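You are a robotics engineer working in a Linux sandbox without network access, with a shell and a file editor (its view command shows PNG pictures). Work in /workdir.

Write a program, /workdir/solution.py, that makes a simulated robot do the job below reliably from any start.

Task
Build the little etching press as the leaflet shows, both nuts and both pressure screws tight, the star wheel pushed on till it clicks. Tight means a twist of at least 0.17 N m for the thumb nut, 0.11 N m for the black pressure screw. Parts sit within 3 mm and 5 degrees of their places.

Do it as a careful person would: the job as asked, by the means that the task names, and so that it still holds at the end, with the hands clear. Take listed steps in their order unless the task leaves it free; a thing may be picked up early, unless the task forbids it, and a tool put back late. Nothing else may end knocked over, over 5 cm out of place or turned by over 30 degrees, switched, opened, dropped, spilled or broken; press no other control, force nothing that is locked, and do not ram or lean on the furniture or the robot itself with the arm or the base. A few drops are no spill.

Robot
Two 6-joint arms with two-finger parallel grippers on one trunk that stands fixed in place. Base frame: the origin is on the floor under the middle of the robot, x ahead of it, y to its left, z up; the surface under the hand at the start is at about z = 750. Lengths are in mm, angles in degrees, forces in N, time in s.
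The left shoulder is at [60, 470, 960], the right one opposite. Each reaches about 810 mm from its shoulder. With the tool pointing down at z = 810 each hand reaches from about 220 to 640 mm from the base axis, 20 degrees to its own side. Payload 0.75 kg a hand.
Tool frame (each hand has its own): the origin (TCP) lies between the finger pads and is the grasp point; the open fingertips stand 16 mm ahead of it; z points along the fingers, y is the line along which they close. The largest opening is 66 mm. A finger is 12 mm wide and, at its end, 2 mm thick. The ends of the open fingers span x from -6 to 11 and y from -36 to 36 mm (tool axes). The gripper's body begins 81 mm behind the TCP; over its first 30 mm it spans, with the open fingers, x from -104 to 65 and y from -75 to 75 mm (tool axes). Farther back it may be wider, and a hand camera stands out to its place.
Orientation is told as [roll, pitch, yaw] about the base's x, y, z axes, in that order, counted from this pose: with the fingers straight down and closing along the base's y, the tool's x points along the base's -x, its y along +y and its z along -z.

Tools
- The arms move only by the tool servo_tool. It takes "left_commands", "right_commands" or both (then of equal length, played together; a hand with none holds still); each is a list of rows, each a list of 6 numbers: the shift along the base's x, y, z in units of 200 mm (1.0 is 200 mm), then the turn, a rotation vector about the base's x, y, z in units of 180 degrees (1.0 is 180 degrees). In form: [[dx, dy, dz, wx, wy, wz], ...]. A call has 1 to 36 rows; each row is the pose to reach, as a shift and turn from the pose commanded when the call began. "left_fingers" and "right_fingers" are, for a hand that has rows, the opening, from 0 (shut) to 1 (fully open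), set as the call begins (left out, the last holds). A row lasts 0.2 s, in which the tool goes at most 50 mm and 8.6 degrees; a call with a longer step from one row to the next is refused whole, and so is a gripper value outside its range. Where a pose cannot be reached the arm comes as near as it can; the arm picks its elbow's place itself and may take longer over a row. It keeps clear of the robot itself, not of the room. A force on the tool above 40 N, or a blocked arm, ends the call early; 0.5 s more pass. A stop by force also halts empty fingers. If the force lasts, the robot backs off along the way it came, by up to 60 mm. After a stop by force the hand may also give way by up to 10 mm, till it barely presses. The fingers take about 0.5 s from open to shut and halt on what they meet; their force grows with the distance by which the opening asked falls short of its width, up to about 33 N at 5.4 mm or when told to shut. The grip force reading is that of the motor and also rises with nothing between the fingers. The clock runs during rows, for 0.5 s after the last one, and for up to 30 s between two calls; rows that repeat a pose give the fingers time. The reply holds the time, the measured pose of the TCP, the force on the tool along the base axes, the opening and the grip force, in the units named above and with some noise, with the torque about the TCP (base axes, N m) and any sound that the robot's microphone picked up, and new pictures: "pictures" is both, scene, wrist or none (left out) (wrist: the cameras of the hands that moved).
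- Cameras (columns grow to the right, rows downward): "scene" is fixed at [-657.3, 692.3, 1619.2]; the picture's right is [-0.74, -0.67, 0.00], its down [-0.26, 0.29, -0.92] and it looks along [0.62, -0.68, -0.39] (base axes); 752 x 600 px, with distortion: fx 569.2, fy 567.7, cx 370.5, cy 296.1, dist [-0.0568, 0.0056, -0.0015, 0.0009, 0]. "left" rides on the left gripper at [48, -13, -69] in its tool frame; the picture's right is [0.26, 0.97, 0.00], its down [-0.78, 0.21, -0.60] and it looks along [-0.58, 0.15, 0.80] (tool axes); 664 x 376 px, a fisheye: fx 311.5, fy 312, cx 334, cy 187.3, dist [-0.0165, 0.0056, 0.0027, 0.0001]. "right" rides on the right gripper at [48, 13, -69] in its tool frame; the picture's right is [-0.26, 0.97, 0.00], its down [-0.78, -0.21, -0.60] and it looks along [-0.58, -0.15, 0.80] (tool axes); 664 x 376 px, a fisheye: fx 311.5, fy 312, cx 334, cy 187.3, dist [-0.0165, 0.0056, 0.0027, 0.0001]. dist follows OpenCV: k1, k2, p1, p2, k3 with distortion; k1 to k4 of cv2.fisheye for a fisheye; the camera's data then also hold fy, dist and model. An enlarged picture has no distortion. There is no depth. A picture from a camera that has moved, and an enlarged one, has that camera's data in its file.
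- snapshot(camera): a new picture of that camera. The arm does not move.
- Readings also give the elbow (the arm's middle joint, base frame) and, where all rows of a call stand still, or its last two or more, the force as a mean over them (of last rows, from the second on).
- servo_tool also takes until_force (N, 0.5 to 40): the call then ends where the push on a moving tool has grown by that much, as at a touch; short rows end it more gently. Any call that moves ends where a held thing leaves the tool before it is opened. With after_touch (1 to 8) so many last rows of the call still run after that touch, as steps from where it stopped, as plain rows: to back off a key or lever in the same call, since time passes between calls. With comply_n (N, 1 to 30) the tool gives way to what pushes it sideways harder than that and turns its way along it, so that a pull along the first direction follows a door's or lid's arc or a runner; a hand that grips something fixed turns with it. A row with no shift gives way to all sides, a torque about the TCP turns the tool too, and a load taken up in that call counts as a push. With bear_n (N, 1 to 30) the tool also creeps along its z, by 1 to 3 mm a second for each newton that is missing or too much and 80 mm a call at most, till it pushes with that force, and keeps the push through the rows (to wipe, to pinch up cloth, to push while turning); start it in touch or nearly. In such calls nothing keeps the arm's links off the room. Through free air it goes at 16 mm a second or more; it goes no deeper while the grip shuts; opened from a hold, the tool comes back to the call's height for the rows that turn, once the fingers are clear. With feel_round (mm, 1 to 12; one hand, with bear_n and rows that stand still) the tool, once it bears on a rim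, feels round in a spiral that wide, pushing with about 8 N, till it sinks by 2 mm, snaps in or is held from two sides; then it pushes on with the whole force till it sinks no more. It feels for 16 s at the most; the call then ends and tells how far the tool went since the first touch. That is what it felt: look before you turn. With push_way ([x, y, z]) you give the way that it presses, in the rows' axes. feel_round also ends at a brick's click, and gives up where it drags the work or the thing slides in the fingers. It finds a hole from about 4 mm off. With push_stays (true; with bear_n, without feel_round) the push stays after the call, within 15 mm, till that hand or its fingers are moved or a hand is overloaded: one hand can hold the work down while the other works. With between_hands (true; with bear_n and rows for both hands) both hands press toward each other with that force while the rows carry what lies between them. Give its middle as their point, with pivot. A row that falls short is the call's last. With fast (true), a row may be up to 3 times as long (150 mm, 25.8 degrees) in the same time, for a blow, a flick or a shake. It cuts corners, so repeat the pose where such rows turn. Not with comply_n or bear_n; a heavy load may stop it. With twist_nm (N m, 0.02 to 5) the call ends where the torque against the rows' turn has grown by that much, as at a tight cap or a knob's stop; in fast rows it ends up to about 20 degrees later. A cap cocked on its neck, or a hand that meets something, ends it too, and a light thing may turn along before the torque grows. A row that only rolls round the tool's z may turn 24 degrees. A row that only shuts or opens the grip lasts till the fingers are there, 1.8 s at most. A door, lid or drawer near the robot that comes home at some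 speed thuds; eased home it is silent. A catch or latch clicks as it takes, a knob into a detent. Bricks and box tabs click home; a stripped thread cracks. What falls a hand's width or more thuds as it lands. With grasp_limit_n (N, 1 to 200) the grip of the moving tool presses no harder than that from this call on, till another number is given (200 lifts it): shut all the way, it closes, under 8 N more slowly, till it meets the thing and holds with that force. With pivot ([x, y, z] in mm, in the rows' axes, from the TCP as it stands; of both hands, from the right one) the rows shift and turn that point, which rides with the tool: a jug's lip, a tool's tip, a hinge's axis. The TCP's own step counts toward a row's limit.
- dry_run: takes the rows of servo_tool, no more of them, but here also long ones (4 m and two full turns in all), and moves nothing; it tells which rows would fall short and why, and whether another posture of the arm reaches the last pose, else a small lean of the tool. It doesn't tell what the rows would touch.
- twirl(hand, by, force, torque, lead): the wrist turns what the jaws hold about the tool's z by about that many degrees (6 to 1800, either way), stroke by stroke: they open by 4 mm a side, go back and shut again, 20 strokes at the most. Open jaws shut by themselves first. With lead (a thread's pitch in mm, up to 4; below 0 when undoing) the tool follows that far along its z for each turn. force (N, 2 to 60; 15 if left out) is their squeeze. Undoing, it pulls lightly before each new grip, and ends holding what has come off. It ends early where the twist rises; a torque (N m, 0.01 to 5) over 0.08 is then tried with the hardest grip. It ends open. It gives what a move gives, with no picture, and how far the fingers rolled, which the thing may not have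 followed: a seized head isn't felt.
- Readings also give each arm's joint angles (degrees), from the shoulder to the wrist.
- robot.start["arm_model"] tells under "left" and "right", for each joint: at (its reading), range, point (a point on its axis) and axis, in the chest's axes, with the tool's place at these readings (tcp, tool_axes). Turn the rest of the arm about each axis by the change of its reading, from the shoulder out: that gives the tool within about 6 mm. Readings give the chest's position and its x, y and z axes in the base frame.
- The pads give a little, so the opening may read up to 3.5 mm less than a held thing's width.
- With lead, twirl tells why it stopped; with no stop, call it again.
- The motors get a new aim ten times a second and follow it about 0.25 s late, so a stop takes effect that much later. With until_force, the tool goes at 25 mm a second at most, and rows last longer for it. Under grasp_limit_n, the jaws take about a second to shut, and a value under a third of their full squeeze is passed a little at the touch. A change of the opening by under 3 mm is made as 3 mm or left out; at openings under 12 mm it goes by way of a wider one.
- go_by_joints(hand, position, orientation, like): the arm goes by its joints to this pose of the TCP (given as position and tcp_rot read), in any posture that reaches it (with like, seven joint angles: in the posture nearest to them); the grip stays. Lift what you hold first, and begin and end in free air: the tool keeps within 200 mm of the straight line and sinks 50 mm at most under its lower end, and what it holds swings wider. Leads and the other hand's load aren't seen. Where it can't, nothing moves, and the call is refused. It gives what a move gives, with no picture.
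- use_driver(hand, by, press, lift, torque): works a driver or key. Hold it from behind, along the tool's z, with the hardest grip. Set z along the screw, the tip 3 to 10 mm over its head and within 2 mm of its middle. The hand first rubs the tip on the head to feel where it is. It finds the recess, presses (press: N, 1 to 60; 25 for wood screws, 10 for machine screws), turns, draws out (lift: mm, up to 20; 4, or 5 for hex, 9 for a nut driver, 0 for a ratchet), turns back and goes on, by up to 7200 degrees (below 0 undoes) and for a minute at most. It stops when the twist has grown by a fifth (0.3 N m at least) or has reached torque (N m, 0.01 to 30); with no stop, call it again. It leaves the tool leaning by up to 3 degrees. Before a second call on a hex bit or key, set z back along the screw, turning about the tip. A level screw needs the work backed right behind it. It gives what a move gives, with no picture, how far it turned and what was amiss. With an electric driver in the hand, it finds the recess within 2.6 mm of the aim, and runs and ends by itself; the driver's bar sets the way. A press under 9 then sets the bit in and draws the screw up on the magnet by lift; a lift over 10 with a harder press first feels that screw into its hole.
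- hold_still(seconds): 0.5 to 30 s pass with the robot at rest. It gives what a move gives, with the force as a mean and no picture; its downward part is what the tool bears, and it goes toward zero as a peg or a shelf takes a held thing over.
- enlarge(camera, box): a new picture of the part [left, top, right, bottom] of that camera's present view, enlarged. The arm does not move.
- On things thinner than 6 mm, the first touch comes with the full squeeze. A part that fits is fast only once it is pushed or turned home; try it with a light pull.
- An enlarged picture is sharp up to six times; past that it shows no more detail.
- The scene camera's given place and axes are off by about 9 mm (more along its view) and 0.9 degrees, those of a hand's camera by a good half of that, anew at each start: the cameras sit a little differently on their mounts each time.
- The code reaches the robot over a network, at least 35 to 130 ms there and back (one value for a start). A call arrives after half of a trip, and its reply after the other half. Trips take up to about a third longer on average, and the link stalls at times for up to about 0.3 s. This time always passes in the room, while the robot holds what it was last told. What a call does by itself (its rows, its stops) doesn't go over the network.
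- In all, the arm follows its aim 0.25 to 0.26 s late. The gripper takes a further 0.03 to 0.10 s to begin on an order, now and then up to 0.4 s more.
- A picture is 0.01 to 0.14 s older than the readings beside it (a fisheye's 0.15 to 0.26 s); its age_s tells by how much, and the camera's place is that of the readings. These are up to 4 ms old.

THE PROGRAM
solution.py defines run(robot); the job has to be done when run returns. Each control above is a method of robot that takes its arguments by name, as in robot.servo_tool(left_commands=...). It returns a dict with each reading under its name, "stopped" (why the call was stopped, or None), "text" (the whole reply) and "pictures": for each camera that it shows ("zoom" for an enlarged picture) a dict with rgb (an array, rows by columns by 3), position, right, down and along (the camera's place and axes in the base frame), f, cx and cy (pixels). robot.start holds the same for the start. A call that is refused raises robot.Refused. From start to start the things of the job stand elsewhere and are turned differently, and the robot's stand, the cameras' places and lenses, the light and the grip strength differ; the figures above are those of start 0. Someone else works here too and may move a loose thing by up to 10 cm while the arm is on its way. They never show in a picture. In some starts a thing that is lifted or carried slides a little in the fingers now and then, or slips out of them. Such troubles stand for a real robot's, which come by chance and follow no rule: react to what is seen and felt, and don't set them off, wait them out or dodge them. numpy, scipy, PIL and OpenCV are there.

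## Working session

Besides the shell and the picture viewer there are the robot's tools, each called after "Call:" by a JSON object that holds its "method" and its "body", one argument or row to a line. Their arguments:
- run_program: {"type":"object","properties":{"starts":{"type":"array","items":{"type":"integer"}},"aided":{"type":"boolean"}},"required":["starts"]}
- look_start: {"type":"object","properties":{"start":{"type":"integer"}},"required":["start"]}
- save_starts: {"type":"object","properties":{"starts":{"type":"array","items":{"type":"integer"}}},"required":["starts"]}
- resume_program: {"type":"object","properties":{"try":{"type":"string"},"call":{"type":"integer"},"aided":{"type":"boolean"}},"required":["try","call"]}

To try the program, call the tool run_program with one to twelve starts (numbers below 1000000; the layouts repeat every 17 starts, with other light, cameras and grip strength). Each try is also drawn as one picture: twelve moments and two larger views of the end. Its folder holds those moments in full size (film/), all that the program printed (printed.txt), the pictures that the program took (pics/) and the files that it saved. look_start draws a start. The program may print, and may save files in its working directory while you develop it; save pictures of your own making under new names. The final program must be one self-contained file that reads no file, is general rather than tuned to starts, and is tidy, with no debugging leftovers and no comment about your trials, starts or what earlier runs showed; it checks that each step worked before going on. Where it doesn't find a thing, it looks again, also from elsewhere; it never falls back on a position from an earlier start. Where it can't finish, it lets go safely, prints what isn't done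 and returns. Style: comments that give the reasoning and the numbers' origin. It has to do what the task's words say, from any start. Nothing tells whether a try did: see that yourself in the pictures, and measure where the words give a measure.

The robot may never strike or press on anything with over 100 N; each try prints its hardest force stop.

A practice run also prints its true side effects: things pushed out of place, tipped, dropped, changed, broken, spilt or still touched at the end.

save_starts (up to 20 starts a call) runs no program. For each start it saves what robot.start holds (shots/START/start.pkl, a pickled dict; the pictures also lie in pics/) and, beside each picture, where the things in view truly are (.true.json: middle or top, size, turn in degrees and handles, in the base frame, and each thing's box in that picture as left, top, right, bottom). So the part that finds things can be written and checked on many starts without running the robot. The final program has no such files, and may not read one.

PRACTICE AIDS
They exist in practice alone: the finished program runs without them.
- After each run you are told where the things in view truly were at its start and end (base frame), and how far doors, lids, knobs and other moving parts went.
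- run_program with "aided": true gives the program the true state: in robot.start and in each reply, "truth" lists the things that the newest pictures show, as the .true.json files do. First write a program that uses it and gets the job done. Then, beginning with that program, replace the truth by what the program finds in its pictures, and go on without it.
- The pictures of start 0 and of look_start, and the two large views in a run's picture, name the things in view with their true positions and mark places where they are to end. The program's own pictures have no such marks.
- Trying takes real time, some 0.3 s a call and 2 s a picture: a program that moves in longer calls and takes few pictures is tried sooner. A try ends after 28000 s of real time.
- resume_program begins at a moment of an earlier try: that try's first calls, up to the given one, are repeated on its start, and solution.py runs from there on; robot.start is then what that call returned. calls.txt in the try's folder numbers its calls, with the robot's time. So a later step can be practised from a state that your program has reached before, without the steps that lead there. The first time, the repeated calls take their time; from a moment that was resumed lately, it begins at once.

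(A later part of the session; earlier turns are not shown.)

```bash
cd /workdir/src; cat 50_site* 60_search*
```

```text
# ---------------------------------------------------------------------------------------------
# What stands where, and paths that keep clear of it.
# ---------------------------------------------------------------------------------------------
class Site:
    """A map of the greatest height at each millimetre: all obstacles count as solid down to the table."""
    CORNER, SIZE = np.array([-500, -850]), np.array([900, 1700])

    def __init__(self, solids):
        self.heights = np.full(self.SIZE, TABLE_TOP, np.float32)
        x0, x1, y0, y1 = BOARD - np.repeat(self.CORNER, 2)
        self.heights[x0:x1, y0:y1] = BOARD_TOP
        self.widened = {}
        for shape, T in solids:
            for body, planes in zip(shape.bodies, np.split(shape.planes, shape.first[1:])):
                self.add(at(T, body), planes @ inv(T))

    def add(self, corners, planes):
        lo = np.clip(np.floor(corners[:, :2].min(0) - self.CORNER), 0, self.SIZE - 1).astype(int)
        hi = np.clip(np.ceil(corners[:, :2].max(0) - self.CORNER) + 1, 1, self.SIZE).astype(int)
        x, y = np.ogrid[lo[0]:hi[0], lo[1]:hi[1]]
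        top, bottom = corners[:, 2].max(), corners[:, 2].min()
        for a, b, c, d in planes:
            room = .3 - (a * (x + self.CORNER[0]) + b * (y + self.CORNER[1]) + d)
            if c > -1e-3:
                top = np.minimum(top, room / max(c, 1e-3))
            else:
                bottom = np.maximum(bottom, room / c)
        patch = self.heights[lo[0]:hi[0], lo[1]:hi[1]]
        np.maximum(patch, np.where(top >= bottom, top, TABLE_TOP), out=patch)

    def over(self, P, margin):
        """How high the points are over the highest thing within margin mm of them."""
        if margin not in self.widened:
            self.widened[margin] = cv2.dilate(self.heights, np.ones((2 * margin + 1,) * 2)).astype(np.float16)
        i = np.clip(P[..., 0] + (.5 - self.CORNER[0]), 0, self.SIZE[0] - 1).astype(np.int32)
        j = np.clip(P[..., 1] + (.5 - self.CORNER[1]), 0, self.SIZE[1] - 1).astype(np.int32)
        return P[..., 2] - self.widened[margin][i, j]

    def room(self, arm, tools, opening, carried=None, wide=False, least=0):
        """By how much each tool pose could sink before the hand comes too near to something: within a
        millimetre at the fingertips for careful moves; quick ones stray by up to a centimetre. Below
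        `least` the answer is not worked out fully."""
        tips, roots = both_fingers(TIP_SKIN, opening), both_fingers(ROOT_SKIN, opening)
        groups = [(arm.skin, 6, 3), (tips, 1, 0), (roots, 4, 2)] + [(carried, 1, 0)] * (carried is not None)
        room = np.full(len(tools), np.inf)
        for some in (slice(0, None, 13), slice(None)):
            for points, margin, height in groups:
                left = np.flatnonzero(room > least)
                for i in np.array_split(left, len(left) // 300 + 1):
                    P = at(tools[i], points[some])
                    over = self.over(P, margin + 10 * wide) - height - 12 * wide
                    if wide:        # also over the tallest loose part, wherever someone may have put it
                        over = np.minimum(over, P[..., 2] - 44)
                    room[i] = np.minimum(room[i], over.min(1))
        return room

    def leeway(self, arm, q, wide, least=0):
        """The room in each posture, for the hand with its present opening and load."""
        carried = arm.held and at(arm.held.grip, arm.held.kind.shape.P[::3])
        return self.room(arm, arm.tool(q), arm.opening, carried, wide, least)

    def clears(self, arm, q, wide):
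        return self.leeway(arm, q, wide) > 0


def strain(q):
    """A cost that keeps postures away from the joints' ends, the stretched elbow and the straight wrist."""
    near = np.maximum(0, 1 - np.minimum(q - LOWEST, HIGHEST - q) / [10, 9, 15, 25, 18, 25])
    return np.where(reachable(q), (2 * near ** 2).sum(-1), np.inf)


def effort(a, b):
    """About the seconds that a move between two postures takes."""
    return (np.abs(a - b) / [25, 25, 35, 40, 40, 40]).max(-1)


def ways_up(arm, site, q):
    """Chains of postures from q to where the hand has room all round, each with its cost. They go
    straight up and then tip the upper arm back, which lifts the hand even at full stretch."""
    line = np.vstack([q, arm.joints(pose(np.outer(np.arange(10, 131, 10), Z)) @ arm.tool(q))])
    smooth = 1 + np.cumprod(reachable(line[1:]) & (abs(np.diff(line, axis=0)).max(1) < 20)).sum()
    lifts, ways = np.array([0, 2, 4, 7, 10, 14, 19, 26]), []
    for n in {1, min(4, smooth), smooth}:
        bend = line[n - 1]
        tops = np.maximum(bend - np.outer(lifts, np.eye(6)[1]), np.minimum(LOWEST, bend))
        free = site.clears(arm, tops, True)
        if free.any():
            room = site.leeway(arm, between(bend, tops[free][0], .5), False, -np.inf)
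            if room.min() >= min(0, room[0]):
                ways += [(n + lift, np.vstack([line[:n], top])) for lift, top in zip(lifts[free], tops[free])]
    return ways


def find_way(arm, site, goal):
    """Rows from here to the goal: slowly up, quickly across, slowly down."""
    downs = ways_up(arm, site, goal)
    pairs = [(i + j, up, down) for i, up in ways_up(arm, site, arm.q) for j, down in downs]
    pairs.sort(key=lambda pair: pair[0])
    for i in np.unique(np.geomspace(1, len(pairs), 70).round().astype(int)) if pairs else ():      # low ones first
        _, up, down = pairs[i - 1]
        if site.clears(arm, between(up[-1], down[-1], 1.2), True).all():
            legs = (up, 24), (np.array([up[-1], down[-1]]), 42), (down[::-1], 20)
            return np.vstack([paced(chain, pace) for chain, pace in legs if np.ptp(chain, axis=0).any()] + [goal])
    return None


def travel(arm, site, goal, **options):
    """A move through free air. False where there is no way or the robot itself is in it."""
    path = find_way(arm, site, goal)
    if path is None:
        note('no way', arm.q, goal)  # DEV
        return False
    if not arm.anchored and site.clears(arm, arm.q[None], True)[0]:
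        arm.anchor()
    trial = arm.rows(arm.aims(path)[0][::-1][::len(path) // 36 + 1][::-1])
    text = arm.robot.dry_run(**{arm.name + '_commands': trial})['text']
    if 'every row' not in text:
        note('dry run refuses', arm.q, goal, len(trial), text)  # DEV
        return False
    arm.bias = arm.bias * .5
    arm.follow(path, rest=4, **options)
    return True


def views(arm, site, target, distances, lowest=45, count=500):
    """Postures that show the target between the open fingers, from at least `lowest` degrees up."""
    random = np.random.default_rng(int(arm.reply['t'] * 10))
    spin, roll = random.uniform(-180, 180, (2, count))
    slant = np.degrees(np.arccos(random.uniform(np.sin(np.radians(lowest)), 1, count)))
    # The fingers take up the picture's lower half, so the target is put 8 degrees above its middle.
    cameras = pose(target) @ turn(Z, spin) @ turn(Y, 180 - slant) @ turn(Z, roll) \
        @ pose(-random.uniform(*distances, count)[:, None] * Z) @ turn(X, -8)
    q = arm.joints(cameras @ inv(arm.mount()))
    q = q[strain(q) < 1]
    return q[site.clears(arm, q, True)]


def travel_to_best(arm, site, postures, costs):
    for i in np.argsort(costs + effort(postures, arm.q) + strain(postures))[:8]:
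        if travel(arm, site, postures[i]):
            return True
    return False


def park(arm, site):
    """Takes the hand up and out to its own side, where the other arm never comes."""
    side = np.sign(arm.shoulder[1, 3])
    if side * arm.q[0] < 5 or arm.q[1] > 5:
        travel_to_best(arm, site, np.array([[side * a, -5, 100, 0, 80, r] for a in (10, 25) for r in (0, arm.q[5])]), 0)


# ---------------------------------------------------------------------------------------------
# Finding the frame, and calibrating an arm on it.
# ---------------------------------------------------------------------------------------------
def green_patches(picture):
    """The middles of green patches on the table that are large enough for the frame, largest first."""
    mask = cv2.morphologyEx(picture.colour('green').astype(np.uint8), cv2.MORPH_OPEN, np.ones((5, 5)))
    _, _, stats, centres = cv2.connectedComponentsWithStats(mask)
    spots = picture.on_plane(centres[1:], 30)
    areas = stats[1:, 4] * (length(spots - picture.camera[:3, 3]) / picture.f[0]) ** 2
    return [spots[i] for i in np.argsort(-areas) if areas[i] > 4000 and length(spots[i] - picture.camera[:3, 3]) < 750]


def match_frame(picture, poses, within):
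    """The fit of the frame that starts from one of these poses, if there is a sure one."""
    fits = []
    for T in [poses[0], *slide(FRAME, poses, picture, within)[1][:5]]:
        for span in (4, 10):
            fit = Fit(FRAME, T, [picture], [20, 20, 20, 6, 6, 6], span)
            fits.append(Fit(FRAME, fit.T, [picture], [20, 20, 20, 6, 6, 6], 2.5))
        best = max(fits, key=lambda fit: fit.score)
        if best.score > .72:
            break
    note('frame', len(poses), [round(float(f.score), 2) for f in fits], best.count, as_step(best.T))  # DEV
    return best if best.score > .62 and best.count > 500 else None


def find_frame(arm, site):
    """Looks for the frame and makes it the origin of this arm's world."""
    random = np.random.default_rng(0)
    for y in (0, 200, -200, 0, 350, -350):
        spot = np.array([0, y, 30.])
        for _ in range(3):
            q = views(arm, site, spot, (300, 380), 40, 1500)
            q = q[at(arm.tool(q), arm.skin)[..., 0].max(1) < max(spot[0], -50) + 70]     # short of the leaflet
            if not travel_to_best(arm, site, q, angle(arm.camera(q)[:, :3, 0], Y) / 20):
                break
            picture = arm.snapshot()
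            patches = green_patches(picture)
            if not patches:
                break
            spot = patches[0]
            # The hand may be tilted by several degrees; the nameplate faces the robot more or less.
            poses = pose(spot) @ step(random.normal(size=(200, 6)) * [0, 0, 10, 4, 4, 10]) @ pose(-30 * Z)
            fit = match_frame(picture, poses, 40)
            if fit:
                yaw = np.degrees(np.arctan2(fit.T[1, 0], fit.T[0, 0]))
                move = inv(pose(fit.T[:3, 3] * [1, 1, 0]) @ turn(Z, yaw * (abs(yaw) > 12)))
                arm.told_foot, picture.camera, fit.T = move @ arm.told_foot, move @ picture.camera, move @ fit.T
                arm.calibrate(picture, fit)
                return
    raise Trouble(f'the {arm.name} hand cannot find the press frame')


def calibrate(arm, site):
    """Looks at the frame from the postures that tell most about the arm's errors. Nine such sights
    leave about 0.3 mm of doubt."""
    random = np.random.default_rng(0)
    noise = np.diag(np.square([.2, .2, .3, .08, .08, .06]))
    grey = np.array(grid(range(-130, 101, 15), range(-170, 171, 15), [BOARD_TOP]))     # the board tells the cast
    tried, casts = [arm.q], []
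    while len(arm.sights) < 9 and len(tried) < 20:
        rough = len(arm.sights) < 3
        q = views(arm, site, FRAME.middle - 15 * Z, (290, 400) if rough else (215, 380), 42, 2000)
        q = q[at(arm.tool(q), np.vstack([arm.skin, FINGERTIP]))[..., 2].min(1) > (185 if rough else 145)]
        J = arm.camera_slopes(q)
        gain = np.linalg.slogdet(np.eye(6) + J @ arm.doubt @ np.swapaxes(J, 1, 2) @ np.linalg.inv(noise))[1]
        again = np.exp(-effort(q[:, None], np.array(tried)) ** 2).sum(1)
        moved = len(q) and travel_to_best(arm, site, q, 5 * again - 2.5 * gain / (gain.std() + 1e-9))
        tried.append(arm.q)
        if moved:
            picture = arm.zoom(FRAME.middle - 15 * Z, 125)
            J = arm.camera_slopes(picture.q[None])[0]
            guesses = np.vstack([np.zeros(6), random.multivariate_normal(np.zeros(6), J @ arm.doubt @ J.T, 80)])
            fit = match_frame(picture, step(guesses), abs(guesses).max())
            if fit:
                arm.calibrate(picture, fit)
                uv = picture.pixels(grey[~FRAME.hides(grey, picture.camera[:3, 3])])
                casts += list(picture.sample(picture.blurred(2), uv[picture.shows(uv)]) + 1)
    if len(arm.sights) < 6:
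        raise Trouble(f'the {arm.name} hand sees the frame too seldom to be calibrated')
    arm.skin = hand_skin(arm.told_mount[:3, 3], arm.mount()[:3, 3])
    arm.cast = np.median(casts / np.mean(casts, 1, keepdims=True), 0)


# ---------------------------------------------------------------------------------------------
# Finding the loose parts and keeping track of them.
# ---------------------------------------------------------------------------------------------
class Part:
    def __init__(self, kind, T, fit=None):
        self.kind, self.T, self.fit = kind, T, fit
        self.grip = self.width = None       # while it is held: its pose in the tool's axes, its width there
        self.untouched, self.seated, self.clicked = True, False, False
        self.entry = 12.                    # how far it has to be lifted to be free

    def middle(self):
        return at(self.T, self.kind.shape.middle)

    def covers(self, P, grow=3):
        return self.kind.shape.holds(at(inv(self.T), np.atleast_2d(P)), grow)

    def meets(self, other):
        inner = at(other.T, .8 * other.kind.shape.corners + .2 * other.kind.shape.middle)
        return self.covers(inner, 0).mean() > .1 or self.covers(other.middle(), 0)[0]


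def convincing(kind, fit, picture):
    """Whether the fit is the part. Glare can hide its colour, so a very clear outline does without."""
    uv = picture.pixels(at(fit.T, kind.tinted))
    uv = uv[picture.shows(uv)]
    tinted = len(uv) and picture.sample(picture.colour(kind.colour), uv).mean() > .5
    return fit.score > (kind.sure if tinted else max(kind.sure, .72)) and fit.weakest > .28


def in_view(shape, T, picture, blockers=()):
    """The share of the shape's edges that the picture shows."""
    P = at(T, shape.sketch(at(inv(T), picture.camera[:3, 3]))[0])
    seen = picture.shows(picture.pixels(P))
    for other, place in blockers:
        seen &= ~other.hides(at(inv(place), P), at(inv(place), picture.camera[:3, 3]))
    return seen.mean()


def on_table(P):
    """Where a part could lie: the table ends 35 mm before the board, and the leaflet stands behind it."""
    x, y = P[..., 0], abs(P[..., 1])
    return (x > BOARD[0] - 35) & (x < np.where(y > 215, 320, 143)) & (y < 680)


def guesses(kind, spot, picture, within):
    """The likeliest poses of such a part near the spot, with their scores, best first."""
    flat = kind.lying(7.5 if kind.shape.radius > 40 else 15)
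    around = np.array(grid([-1, 1], [-1, 1], [0]))
    levels = ground(spot + around * min(kind.shape.radius + 4, 45))
    poses = [pose(z * Z) @ flat for z in {*levels, *(levels + kind.raised * (levels == BOARD_TOP))}]
    if np.ptp(levels) and not kind.raised:      # it may lean on the board's edge, one end on the table
        leaning = turn(np.cross(levels @ around, Z), np.degrees(np.arctan(np.c_[[2.5, 4.5, 6.5]] / kind.shape.radius * 1.4)))
        poses += list(pose((TABLE_TOP + 5) * Z) @ leaning @ flat)
    return slide(kind.shape, pose(spot * [1, 1, 0]) @ np.vstack(poses), picture, within)


def fit_lying(kind, T, picture, span, blockers=()):
    """Fits a part that lies on something. Near the board's edge it may be well tilted."""
    at_edge = np.ptp(ground(at(T, kind.shape.corners * 1.2))) > 0 and not kind.raised
    doubt = [10, 10, 3, 8, 8, 10] if at_edge else [10, 10, 1, 4, 4, 10] if kind is SCREW else [10, 10, 1, 1, 1, 10]
    return Fit(kind.shape, T, [picture], doubt, span, blockers)


def seeds(picture, kinds):
    """Spots worth a closer look, each with the kinds that could lie there."""
    eye, found = picture.camera[:3, 3], []
    for colour in {kind.colour for kind in kinds} - {'pale'} | ({'black'} if STAR in kinds else set()):
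        mask = cv2.morphologyEx(picture.colour(colour).astype(np.uint8), cv2.MORPH_CLOSE, np.ones((3, 3)))
        _, _, stats, centres = cv2.connectedComponentsWithStats(cv2.morphologyEx(mask, cv2.MORPH_OPEN, np.ones((4, 4))))
        spots = picture.on_plane(centres[1:], 5)
        for spot, area in zip(spots, stats[1:, 4] * (length(spots - eye) / picture.f[0]) ** 2):
            rivals = [k for k in KINDS if ('black' if k is STAR else k.colour) == colour      # the star by its hub
                      and 60 < area < 3 * k.shape.radius ** 2 + 300 and (k is not BUSH or ground(spot) == BOARD_TOP)]
            if set(rivals) & set(kinds) and on_table(spot) and length(spot - eye) < 450:
                if max(guesses(k, spot, picture, 16 + k.shape.radius / 4)[0][0] for k in rivals) > .3:
                    found.append((spot, rivals))
    # Steel and felt have no colour to go by, so their outlines are tried all over the picture.
    pale = [k for k in KINDS if k.colour == 'pale']
    cells = np.array(grid(range(-220, 320, 60), range(-660, 680, 60), [10.]))
    cells = cells[picture.shows(picture.pixels(cells), 20) & (length(cells - eye) < 430) & on_table(cells)]
    for kind in [k for k in pale if k in kinds]:
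        hits = [slide(kind.shape, pose(cell * [1, 1, 0]) @ kind.lying(7.5), picture, 36) for cell in cells]
        for _, poses in sorted(hits, key=lambda hit: -hit[0][0])[:kind.count + 2]:
            fit = Fit(kind.shape, poses[0], [picture], [10, 10, 6, 1, 1, 10], 7)
            if fit.score > kind.sure and on_table(at(fit.T, .8 * kind.shape.corners)).all():
                found.append((at(fit.T, kind.shape.middle), pale))
    return sorted(found, key=lambda seed: length(seed[0] - eye))


class Bench:
    """The two arms, and all that is known to stand before them."""

    def __init__(self, robot):
        self.arms = [Arm(robot, 'left'), Arm(robot, 'right')]
        self.parts, self.stands, self.frame = [], [], SAME
        self.failures = []      # (arm, tool pose) of tries that went wrong, so that the next try differs
        self.trying, self.lost_at = None, np.zeros(3)

    def solids(self, without=None):
        return [(FRAME, self.frame)] + [(p.kind.shape, p.T) for p in self.parts if p is not without and p.grip is None]

    def site(self, without=None, also=()):
        stands = [(p.kind.stand, p.T) for p in self.parts if p.kind.raised and p.untouched]
        return Site([*self.solids(without), (LEAFLET, SAME), *self.stands, *stands, *also])

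    def blockers(self, part, eye):
        """The solids that may hide some of the part from the eye."""
        shape = part.kind.shape
        sight = between(part.middle(), eye, 15)
        return [(other, T) for other, T in self.solids(part)
                if length(sight - at(T, other.middle)).min() < other.radius + shape.radius]

    def missing(self):
        return [k for k in KINDS if sum(p.kind is k for p in self.parts) < k.count]

    def use(self, arm):
        """Takes the other arm out of this one's way."""
        for other in self.arms:
            if other is not arm:
                park(other, self.site())
        return arm

    def get_bearings(self):
        """Until the frame is found, the hands stay over anything that could stand on the table."""
        unknown = Site([(Shape([box(-499, 399, -849, 849, 0, 140)], pitch=900), SAME)])
        for arm, other in zip(self.arms[::-1], self.arms):
            park(other, unknown)
            find_frame(arm, unknown)
            calibrate(arm, self.site())

    def move_frame(self, T):
        T = pose(T[:3, 3] * [1, 1, 0]) @ turn(Z, np.degrees(np.arctan2(T[1, 0], T[0, 0])))
        for part in self.parts:
            if part.seated:
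                part.T = T @ inv(self.frame) @ part.T
        self.frame = T

    def track_frame(self, arm, insist=False):
        """The frame stands loose, and a few newtons make it creep. This looks where it is now, if it is
        in view; where it is not as expected, from farther off. True if the hand has stayed where it was."""
        for tries in range(4):
            picture = arm.zoom(at(self.frame, FRAME.middle), 180) if tries else arm.snapshot()
            built = [(p.kind.shape, p.T) for p in self.parts if p.seated]
            if arm.held:
                built.append((arm.held.kind.shape, arm.tool(picture.q) @ arm.held.grip))
            starts = [(self.frame, span) for span in (1.5, 5)]
            if tries:
                starts += [(T, 5) for T in slide(FRAME, self.frame @ turn(Z, np.arange(-30, 31, 3)), picture, 110)[1][:6]]
            fits = [Fit(FRAME, T, [picture], [span, span, .3, .1, .1, span], span, built) for T, span in starts]
            fit = max(fits, key=lambda fit: fit.score)
            note('  track', [round(float(f.score), 2) for f in fits], fit.count, as_step(fit.T), truth(arm, Kind('frame', 1, FRAME, '', [], [], []), fit.T))  # DEV
            keep(picture, FRAME, fit.T, 'track', built)  # DEV
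            if fit.score > .5 and fit.count > 150:
                self.move_frame(fit.T)
                return tries == 0
            if fits[0].count < 250 and not (insist or tries):
                return True
            site = self.site()
            q = views(arm, site, at(self.frame, FRAME.middle), (280, 380), 40, 1000)
            travel_to_best(arm, site, q, 3 * (effort(q, arm.q) < 1))
        raise Trouble('the press frame cannot be made out')

    def match(self, kind, spot, picture, within):
        """The part of that kind that the picture shows near the spot, if it does."""
        scores, poses = guesses(kind, spot, picture, within)
        frame = [(FRAME, self.frame)] if length(spot) < 260 else []
        fits = [fit_lying(kind, T, picture, 4, frame) for T in poses[:5][scores[:5] > .28]]
        fits = [fit for fit in fits if convincing(kind, fit, picture) and in_view(kind.shape, fit.T, picture, frame) > .8]
        best = max(fits, key=lambda fit: fit.evidence, default=None)
        return best and Part(kind, best.T, best)

    def adopt(self, part, picture):
        """Notes the part, unless something known explains that place in the picture as well."""
        known = [p for p in self.parts if p.grip is None and (p.meets(part) or part.meets(p))]
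        if any(p.seated or fit_lying(p.kind, p.T, picture, 3).evidence > .97 * part.fit.evidence for p in known):
            return
        note('  adopt', part.kind.name, part.middle(), part.fit.score, int(part.fit.evidence), [p.kind.name for p in known])  # DEV
        self.parts = [p for p in self.parts if p not in known] + [part]

    def identify(self, arm, spot, rivals):
        """Has a closer look at the spot and notes the parts that explain it best."""
        picture = arm.zoom(spot, max(k.shape.radius for k in rivals) + 22)
        found = [self.match(kind, spot, picture, 16 + kind.shape.radius / 4) for kind in rivals]
        note('identify', spot, [(k.name[:5], p and (round(float(p.fit.score), 2), int(p.fit.evidence))) for k, p in zip(rivals, found)])  # DEV
        for part in sorted(filter(None, found), key=lambda p: -p.fit.evidence):
            self.adopt(part, picture)

    def scan(self, arm, picture, kinds):
        """Looks through a picture for parts of these kinds that are not yet known."""
        done = []
        for spot, rivals in seeds(picture, kinds):
            sight = between(spot - 15 * unit(picture.camera[:3, 3] - spot), spot + 45 * unit(picture.camera[:3, 3] - spot), 3)
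            known = [p for p in self.parts if p.grip is None and (p.seated or p.fit.score > .58) and p.covers(sight).any()]
            if not (any(p.kind in rivals or p.kind.shape.radius > 40 for p in known) or FRAME.holds(at(inv(self.frame), sight), 2).any()
                    or any(length(spot - s) < 15 and r == rivals for s, r in done)):
                done.append((spot, rivals))
                self.identify(arm, spot, rivals)

    def look_over(self, arm, spot, kinds):
        """Searches the table round the spot from high enough to pass over anything unknown."""
        site = self.site()
        q = views(self.use(arm), site, spot, (260, 320), 45, 2000)
        q = q[at(arm.tool(q), np.vstack([arm.skin, FINGERTIP]))[..., 2].min(1) > 140]
        if travel_to_best(arm, site, q, angle(arm.camera(q)[:, :3, 2], -Z) / 8):
            self.scan(arm, arm.snapshot(), kinds)

    def nearest_arm(self, spot):
        return min(self.arms, key=lambda arm: length(spot - arm.told_foot[:3, 3]))

    def survey(self):
        """Each hand looks over its side of the table; while something is missing, also between those
        looks and farther out."""
        for k, y in enumerate(range(480, -481, -160)):
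            for x in (-180, 50)[::(-1) ** k]:
                self.look_over(self.nearest_arm(np.array([x, y, 0])), np.array([x, y, 0.]), KINDS)
        self.search(lambda: [k for k in self.missing() if k is not BUSH], self.arms[1].tool()[:3, 3])

    def search(self, wanted, near):
        """Looks from ever new places, beginning near that point, until no kind is wanted any more."""
        spots = np.array(grid([-200, -70, 60, 200], range(-560, 561, 160), [0.]))
        spots = list(np.vstack([near * [1, 1, 0], spots[on_table(spots)]]))
        while wanted() and spots:
            near = spots.pop(np.argmin(length(np.array(spots) - near)))
            self.look_over(self.nearest_arm(near), near, wanted())

    def lose(self, part):
        if not part.seated:
            self.parts.remove(part)
            self.lost_at = part.middle()

    def loose(self, kind):
        """The parts of that kind that are yet to be built in, the surest ones if too many were seen.
        It searches for them first if need be."""
        self.search(lambda: [kind] if kind in self.missing() else [], self.lost_at)
        parts = [p for p in self.parts if p.kind is kind]
        parts = [p for p in sorted(parts, key=lambda p: -p.fit.score - p.seated)[:kind.count] if not p.seated]
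        if not parts:
            raise Trouble(f'the {kind.name} is nowhere to be seen')
        return parts
```

```bash
cd /workdir/src; cat 70_plan* 80_handling*
```

```text
# ---------------------------------------------------------------------------------------------
# Choosing arm and grip. Where no single grip serves both to take a part and to seat it, the part
# is put down on the way, turned over or nearer to the other arm, and taken anew.
# ---------------------------------------------------------------------------------------------
BACK = 30.      # the open hand comes and goes along its own axis from this far
SPARE = 10.     # and opens this much wider than the part
LEG = 5.        # the cost of one more putting down and taking up, in the units of strain()


class Places:
    """Poses at which a part may be taken or let go, with a cost for each. It comes and goes along
    `way`, and is free of everything `entry` mm out. For a seat, `home` is where it is to end, `within`
    so many mm and degrees."""

    def __init__(self, poses, entry=12., costs=0., way=Z, home=None, within=(2.6, 4)):
        self.poses, self.way, self.home, self.within = np.reshape(poses, (-1, 4, 4)), way, home, within
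        self.out = np.outer(np.broadcast_to(entry, len(self.poses)) + 14, way)
        self.costs = np.broadcast_to(costs, len(self.poses))

    def on(self, T):
        """These seats, with the frame at T."""
        return Places(T @ self.poses, length(self.out) - 14, self.costs, T[:3, :3] @ self.way, T @ self.home, self.within)


def rate(bench, arm, site, alike, places, grips, widths):
    """By place and grip (a tool pose in the part's axes): the cost, and the tool's pose."""
    tools = places.poses[:, None, None] @ alike @ grips[:, None]
    lean, tilt = angle(tools[..., :3, 2], -Z), abs(angle(tools[..., :3, 1], Z) - 90)
    cost = (lean / 60) ** 2 + (tilt / (25 if places.home is None else 45)) ** 2 + places.costs[:, None, None]
    cost += np.maximum(0, -tools[..., 2, 0]) ** 2       # a camera under the hand sees little of the place
    index = np.argwhere((lean < 88) & (tilt < 58))
    i, j, k = index.T
    T, sums = tools[i, j, k], cost[i, j, k]
    q = arm.joints(T)
    sums += strain(q)
    for out, back in ((1, 0), (.5, 0), (0, BACK)):
        ok = np.isfinite(sums)
        other = arm.joints(pose(out * places.out[i[ok]]) @ T[ok] @ pose(-back * Z))
        sums[ok] += np.where(abs(other - q[ok]).max(-1) < 70, .3 * strain(other), np.inf)
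    for width in np.unique(widths):
        for back, spare in ((0, SPARE), (0, 0), (8, SPARE), (18, SPARE), (BACK, SPARE)):
            ok = np.isfinite(sums) & (widths[j] == width)
            room = site.room(arm, T[ok] @ pose(-back * Z), min(width + spare, OPEN))
            sums[ok] += np.where(room > 0, .3 * (room < 1.5), np.inf)
    for culprit, failed in bench.failures:
        if culprit is arm:
            apart = length(T[:, :3, 3] - failed[:3, 3]) / 40 + length(T[:, :3, :3] - failed[:3, :3]).sum(-1)
            sums += 2.5 * np.exp(-apart ** 2)
    cost[:] = np.inf
    cost[i, j, k] = sums
    i, j = np.indices(cost.shape[:2])
    return cost.min(2), tools[i, j, cost.argmin(2)]


def free_poses(site, kind):
    """Poses in which the part could be put down on the board, at its roomiest spots."""
    gap = cv2.distanceTransform((site.heights == BOARD_TOP).astype(np.uint8), cv2.DIST_L2, 3)
    spots = np.array(grid(range(BOARD[0], BOARD[1], 8), range(BOARD[2], BOARD[3], 8), [BOARD_TOP]))
    room = np.minimum(gap[tuple((spots[:, :2] - site.CORNER).astype(int).T)], 60) - length(spots) / 100
    poses = []
    while room.max() > 22 and len(poses) < 16:
        spot = spots[room.argmax()]
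        poses.append(pose(spot) @ kind.lying(30, steady=True))
        room[length(spots - spot) < 75] = 0
    poses = np.vstack(poses)
    P = at(poses, kind.shape.P[::4]) * [1, 1, 0]
    return poses[((site.over(P, 8) == -BOARD_TOP) & (ground(P) == BOARD_TOP)).all(1)]


class Plan:
    """The cheapest way for a part to one of the seats, with at most two stops."""

    def __init__(self, bench, part, seats, shelves=()):
        self.bench, self.part, self.site = bench, part, bench.site(part)
        self.seats, self.shelves, self.stops = seats, shelves, None
        never = np.full((1, 2, len(part.kind.grips)), np.inf)
        self.finish = np.vstack([never] + [self.table(seat.on(bench.frame)) for seat in seats]).min(0)

    def table(self, places):
        """The costs by place, arm and grip."""
        kind = self.part.kind
        return np.stack([rate(self.bench, arm, self.site, kind.alike, places, kind.grips, kind.widths)[0] + kind.risks
                         for arm in self.bench.arms], 1)

    def add_stops(self):
        """Works out what the rest of the way costs from each stop, and by each arm and grip."""
        kind = self.part.kind
        poses = free_poses(self.site, kind)
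        rolls = kind.round * (abs(poses[:, 2, 2]) < .5) * (5 if kind.raised else 1.5)
        poses, rolls = np.array([*poses, *self.shelves]), np.r_[rolls, [0] * len(self.shelves)]
        tables = np.vstack([self.table(Places(some)) for some in np.array_split(poses, len(poses) // 40 + 1)])
        self.onward = self.finish
        for _ in range(2):
            rest = LEG + rolls + (tables + self.onward).min((1, 2))
            self.onward = np.minimum(self.finish, (tables + rest[:, None, None]).min(0))
        self.stops = Places(poses, costs=np.minimum(rest, 99))      # a useless stop still frees the hand

    def taking(self):
        """The cost, the arm to take the part with, the tool's pose in the part's axes, the width there."""
        kind, here = self.part.kind, Places(self.part.T, self.part.entry)
        first = self.table(here)[0]
        costs = first + self.finish
        if not costs.min() < first.min() + self.finish.min() + LEG:
            self.add_stops()
            costs = first + self.onward
        note('plan', kind.name, self.part.middle(), 'take', first.min(1), 'finish', self.finish.min(1), 'direct', (first + self.finish).min(1), 'best', costs.min(1))  # DEV
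        i, j = np.unravel_index(costs.argmin(), costs.shape)
        arm = self.bench.arms[i]
        tool = rate(self.bench, arm, self.site, kind.alike, here, kind.grips[[j]], kind.widths[[j]])[1][0, 0]
        return costs.min(), arm, inv(self.part.T) @ tool, kind.widths[j]

    def putting(self, arm):
        """Where to put the part, as it really sits in the hand: the places, which of them, the tool's pose."""
        part = self.part

        def best(places):
            costs, tools = rate(self.bench, arm, self.site, part.kind.alike, places, inv(part.grip)[None], np.r_[part.width])
            return costs.min(), places, costs.argmin(), tools[costs.argmin(), 0]

        self.site = self.bench.site(part)
        options = [best(seat.on(self.bench.frame)) for seat in self.seats]
        if self.stops is None and all(option[0] >= self.finish.min() + 2 * LEG for option in options):
            self.add_stops()
        if self.stops is not None:
            options.append(best(self.stops))
        cost, places, i, tool = min(options, key=lambda option: option[0])
        note('put', [round(float(o[0]), 1) for o in options], places.home is not None, places.poses[i][:3, 3], 'lean', angle(tool[:3, 2], -Z))  # DEV
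        if not np.isfinite(cost):
            raise Trouble(f'there is no place for the {part.kind.name} as it is held')
        return places, i, tool


# ---------------------------------------------------------------------------------------------
# Taking and putting.
# ---------------------------------------------------------------------------------------------
def misfit(kind, T, goal):
    """How far the part at T is from the goal, in mm and degrees, whichever way round it lies."""
    turned = length(as_step(inv(goal @ kind.alike) @ T)[:, 3:]).min()
    if kind.round:
        turned = angle((goal @ kind.alike)[:, :3, 2], T[:3, 2]).min()
    return length(at(T, kind.shape.middle) - at(goal, kind.shape.middle)), turned


def locate(bench, arm, part, doubt):
    """Looks at a lying part from where the hand is, and corrects its pose. False if it is not there."""
    kind = part.kind
    picture = arm.look(kind.shape, part.T)
    blockers = bench.blockers(part, picture.camera[:3, 3])
    fits = [Fit(kind.shape, part.T, [picture], doubt * np.array([1, 1, 1, 1, 1, 1.5]), span, blockers) for span in (1, doubt)]
    if max(fit.score for fit in fits) < .62 and doubt > 2:
        again = bench.match(kind, part.middle(), picture, 15)
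        fits += [again.fit] if again else []
    fit = max(fits, key=lambda fit: fit.score)
    note('  locate', kind.name, [round(float(f.score), 2) for f in fits], fit.weakest, fit.count, 'moved', as_step(inv(part.T) @ fit.T), 'at', at(fit.T, kind.shape.middle), truth(arm, kind, fit.T))  # DEV
    keep(picture, kind.shape, fit.T, 'locate', blockers)  # DEV
    if fit.score < kind.sure - .08 or fit.count < 30:
        return False
    part.T, part.fit = fit.T, fit
    return True


def unhidden(bench, part, eye):
    """The share of the part's edges that nothing hides from the eye."""
    P = at(part.T, part.kind.shape.sketch(at(inv(part.T), eye))[0])
    hidden = [shape.hides(at(inv(T), P), at(inv(T), eye)) for shape, T in bench.blockers(part, eye)]
    return 1 - np.any([np.zeros(len(P)), *hidden], 0).mean()


def view(bench, arm, part, tried=()):
    """Takes the hand to where it sees much of the part, away from the places already tried."""
    site = bench.site()
    q = views(bench.use(arm), site, part.middle(), np.array([110, 190]) + part.kind.shape.radius, 25)[:80]
    costs = [3 * any(length(eye - other) < 70 for other in tried) - 15 * unhidden(bench, part, eye)
             for eye in arm.camera(q)[:, :3, 3]]
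    return travel_to_best(arm, site, q, np.array(costs))


def find_again(bench, arm, part):
    """Locates a part from where the hand is, or else from two places that show more of it."""
    tried = []
    while not locate(bench, arm, part, 4 if tried else 2):
        tried.append(arm.camera()[:3, 3])
        if len(tried) > 2 or not view(bench, arm, part, tried):
            return False
    return True


def inspect(bench, arm):
    """Finds how the part sits in the hand. The pads centre it and square it; it may slide or swing between them."""
    part, shape = arm.held, arm.held.kind.shape
    if arm.width < part.width - 6:
        raise Trouble(f'the {part.kind.name} has left the hand')
    picture = arm.look(shape, arm.tool() @ part.grip)
    tool = arm.tool(picture.q)
    part.T = tool @ part.grip
    blockers, fits = bench.blockers(part, picture.camera[:3, 3]), []
    for slips in ([(0, 0, 0)], grid([-4, 0, 4], [-4, 0, 4], [-24, -12, 0, 12, 24])):
        for x, z, swing in slips:
            T = tool @ pose((x, 0, z + 10)) @ turn(Y, swing) @ pose(-10 * Z) @ part.grip
            fits += [Fit(shape, T, [picture], [3, 1, 3, 2.5, 7, 2.5], span, blockers, axes=tool) for span in (.7, 2.5)]
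        fit = max(fits, key=lambda fit: fit.score)
        if fit.score > part.kind.sure + .05:
            break
    note('  inspect', part.kind.name, len(fits), fit.score, fit.count, 'slid', as_step(inv(tool) @ fit.T @ inv(part.grip)), 'w', arm.width, 'at', at(fit.T, shape.middle), truth(arm, part.kind, fit.T))  # DEV
    keep(picture, shape, fit.T, 'inspect', blockers)  # DEV
    if fit.score < .4:
        raise Trouble(f'the {part.kind.name} cannot be made out in the hand')
    part.T, part.grip = fit.T, inv(tool) @ fit.T


def let_go(arm, width):
    """Opens a little and draws the hand back along its own axis."""
    arm.set_fingers(min(width + SPARE, OPEN))
    if arm.held:
        arm.held.grip = None
    arm.held, arm.bias = None, arm.bias * .5
    arm.glide(arm.tool() @ pose(-BACK * Z), rest=4, learn=0)


def shut_at(arm, T, width):
    """Brings the fingertips to within 2 mm of their place, if three tries do, and shuts them on a thing."""
    for _ in range(3):
        arm.glide(T, 4)
        note('  at', as_step(inv(T) @ arm.tool()))  # DEV
        if length(at(arm.tool(), FINGERTIP) - at(T, FINGERTIP)) < 2:
            break
    arm.set_fingers(0)
    arm.opening = width
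    note('  shut', arm.width, width, arm.reply[arm.name + '_grasp_force'], as_step(inv(T) @ arm.tool()))  # DEV
    if not -5 < arm.width - width < 2.5:
        let_go(arm, max(width, arm.width))
        raise Trouble('the fingers have not shut squarely on the part')


def grasp(bench, arm, part, grip, width):
    """Comes to the part along the tool's axis, looking twice on the way, and shuts the fingers on it."""
    kind, site, planned = part.kind, bench.site(), part.T
    bench.use(arm).set_fingers(min(width + SPARE, OPEN), grasp_limit_n=kind.squeeze)

    def short_of(back):
        return part.T @ grip @ pose(-back * Z)

    for back in (2 * BACK, BACK):
        line = arm.joints(np.array([short_of(b) for b in (BACK, back)]))
        if reachable(line).all() and np.ptp(line, axis=0).max() < 70 and site.clears(arm, line, False).all() \
                and travel(arm, site, line[-1]):
            break
    else:
        raise Trouble(f'there is no way to the {kind.name}')
    for back, doubt in ((20, 4), (7, 1.5)):
        if not locate(bench, arm, part, doubt):
            bench.lose(part)
            raise Trouble(f'the {kind.name} is not where it was')
        if length(as_step(inv(planned @ grip) @ part.T @ grip)) > 14:
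            raise Trouble(f'the {kind.name} lies otherwise than was planned for')
        arm.glide(short_of(back), 8, rest=4)
        note('  near', back, as_step(inv(short_of(back)) @ arm.tool()))  # DEV
    shut_at(arm, short_of(0), width)
    if part.untouched and kind.raised:
        bench.stands.append((kind.stand, part.T))
    part.grip, part.width, part.untouched, arm.held = inv(arm.tool()) @ part.T, width, False, part


def take(bench, arm, part, grip, width):
    grasp(bench, arm, part, grip, width)
    for rise in (min(part.entry + 14, 30), part.entry - 16):     # the first is too short to lift the frame with it
        if rise > 0:
            lifted = pose(rise * Z) @ arm.tool()
            arm.glide(lifted, rest=4)
            if (lifted - arm.tool())[2, 3] > 16:
                arm.glide(arm.tool(), learn=0)
                let_go(arm, width)
                raise Trouble(f'the {part.kind.name} is stuck')
    inspect(bench, arm)


def line_up(bench, arm, plan):
    """Brings the held part before its place. Gives the places, the part's goal and its entry there."""
    part = arm.held
    for _ in range(4):
        places, i, tool = plan.putting(arm)
        bench.trying = arm, tool
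        goal = tool @ part.grip
        if not travel(arm, plan.site, arm.joints(pose(places.out[i]) @ tool)):
            raise Trouble(f'there is no way to bring the {part.kind.name}')
        inspect(bench, arm)
        if places.home is not None:
            before = bench.frame
            if not bench.track_frame(arm):
                continue
            places, goal = places.on(bench.frame @ inv(before)), bench.frame @ inv(before) @ goal
        if length(as_step(inv(tool) @ goal @ inv(part.grip))) < 4:
            return places, goal, length(places.out[i]) - 14
    raise Trouble(f'the {part.kind.name} keeps sliding in the fingers')


def gap(arm, goal, way):
    """How far the held part still has to go along the way."""
    middle = arm.held.kind.shape.middle
    return (at(arm.tool() @ arm.held.grip, middle) - at(goal, middle)) @ way


def feel_round(arm, goal, out, way):
    """With the part resting on a rim, aims it `out` mm from its goal and winds it round that line, by
    up to 2.5 mm and 1.2 degrees. The soft joints make the push a few newtons."""
    phase = np.linspace(0, 1, 32)
    size, u = np.minimum(1, np.minimum(1.5 * phase, 8 * (1 - phase))), unit(np.cross(way, Y))
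    shifts = 2.5 * size[:, None] * at(turn(way, 1080 * phase), u)
    places = pose(goal[:3, 3] + out * way + shifts) @ turn(way, 1.2 * size * np.sin(47 * phase)) @ pose(R=goal[:3, :3])
    arm.trace(places @ inv(arm.held.grip), learn=0)


def bring(arm, goal, out, way, learn=0., **options):
    """Moves the held part to `out` mm from its goal."""
    arm.glide(pose(out * way) @ goal @ inv(arm.held.grip), 5, learn=learn, **options)
    note('    in', out, at(arm.tool() @ arm.held.grip, arm.held.kind.shape.middle) - at(goal, arm.held.kind.shape.middle) - out * way, as_step(arm.tool() @ arm.held.grip @ inv(goal))[3:], np.array(arm.reply[arm.name + '_wrist_force']))  # DEV


def come_near(arm, goal, entry, way):
    """The joints' play leaves each move a little off, so the part nears the mouth in short moves that
    take out what the last one missed."""
    for out in (9, 6, 3.5):
        bring(arm, goal, entry + out, way, .5)


def settle(arm, goal):
    """For a part that nothing guides: each move misses by about 0.8 mm, so it moves till one does not."""
    for _ in range(7):
        miss = as_step(inv(goal) @ arm.tool() @ arm.held.grip)
        if length(miss[:2]) < .7 and abs(miss[5]) < .8:
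            break
        bring(arm, goal, 0, Z, .5)


def insert(arm, goal, entry, way, leeway):
    """Moves the held part along the way, to within leeway of its goal."""
    come_near(arm, goal, entry, way)
    for out in [*np.arange(entry - 7, 4, -22), .3]:
        bring(arm, goal, out, way, .3 * (1 < out < entry - 20))
        for lead in (1, 3):
            if gap(arm, goal, way) > out + min(leeway, 2.5):
                bring(arm, goal, out - lead, way)
        for _ in range(2):
            if gap(arm, goal, way) > out + leeway:
                feel_round(arm, goal, gap(arm, goal, way) - 6, way)
                note('    felt round', gap(arm, goal, way))  # DEV
                bring(arm, goal, out - 1, way)
        if gap(arm, goal, way) > out + leeway:
            raise Trouble(f'the {arm.held.kind.name} does not go in')


def put(bench, arm, places, goal, entry):
    """Puts the held part down there. True if that is its seat and it is seen to sit there."""
    part = arm.held
    leeway = 7 if places.home is None else min(4, entry - 2)
    try:
        insert(arm, goal, entry, places.way, leeway)
        inspect(bench, arm)
        if gap(arm, goal, places.way) > leeway + 1.5:
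            raise Trouble(f'the {part.kind.name} has slid in the fingers instead of going in')
        if part.kind is FELT:
            settle(arm, goal)
    except Trouble:
        bring(arm, goal, entry + 14, places.way, rest=4)
        raise
    let_go(arm, part.width)
    part.T, part.entry = goal, entry
    if places.home is not None:
        alike, home = places.home @ part.kind.alike, inv(bench.frame) @ places.home
        part.T, part.seated = alike[length(as_step(inv(alike) @ goal)[:, 3:]).argmin()], True
        part.entry += goal[2, 3] - part.T[2, 3]
        bench.track_frame(arm)
    if not find_again(bench, arm, part):
        part.seated = False
        bench.lose(part)
        raise Trouble(f'the {part.kind.name} is not where it was put')
    if part.seated:
        note('  seated', *misfit(part.kind, part.T, bench.frame @ home))  # DEV
        part.seated = np.less(misfit(part.kind, part.T, bench.frame @ home), places.within).all()
    return part.seated


def recover(bench):
    """After trouble: notes what has left a hand."""
    for arm in bench.arms:
        if arm.held:
            arm.call('hold_still', seconds=.5)
            if arm.width < arm.held.width - 6:
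                arm.held.T = arm.tool() @ arm.held.grip
                bench.lose(arm.held)
                arm.held = None
                arm.set_fingers(20)
    if bench.trying:
        bench.failures.append(bench.trying)
    bench.trying = None


def install(bench, kind, seats, shelves=(), finish=put, part=None):
    """Gets a part of that kind into one of the seats, by as many moves and tries as it takes. Once it
    has begun with a part it keeps to that one, which may be in the seat's way."""
    for _ in range(14):
        if _ > 8: break  # DEV
        try:
            arm = next((arm for arm in bench.arms if arm.held), None)
            parts = [arm.held] if arm else [part] if part in bench.parts and not part.untouched else bench.loose(kind)
            plans = [Plan(bench, part, seats, shelves) for part in parts]
            plan, part = plans[0], parts[0]
            if not arm:
                (cost, arm, grip, width), plan = min(((p.taking(), p) for p in plans), key=lambda pair: pair[0][0])
                part = plan.part
                if not np.isfinite(cost):
                    bench.lose(part)
                    raise Trouble(f'no grip gets the {kind.name} to its seat')
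                bench.trying = arm, part.T @ grip
                note('take', arm.name, kind.name, 'lean', angle((part.T @ grip)[:3, 2], -Z), 't', arm.reply['t'])  # DEV
                take(bench, arm, part, grip, width)
            places, goal, entry = line_up(bench, arm, plan)
            if (put if places.home is None else finish)(bench, arm, places, goal, entry):
                return part
        except Trouble as trouble:
            note('TROUBLE', trouble)  # DEV
            recover(bench)
    raise Trouble(f'the {kind.name} is not in place')
```

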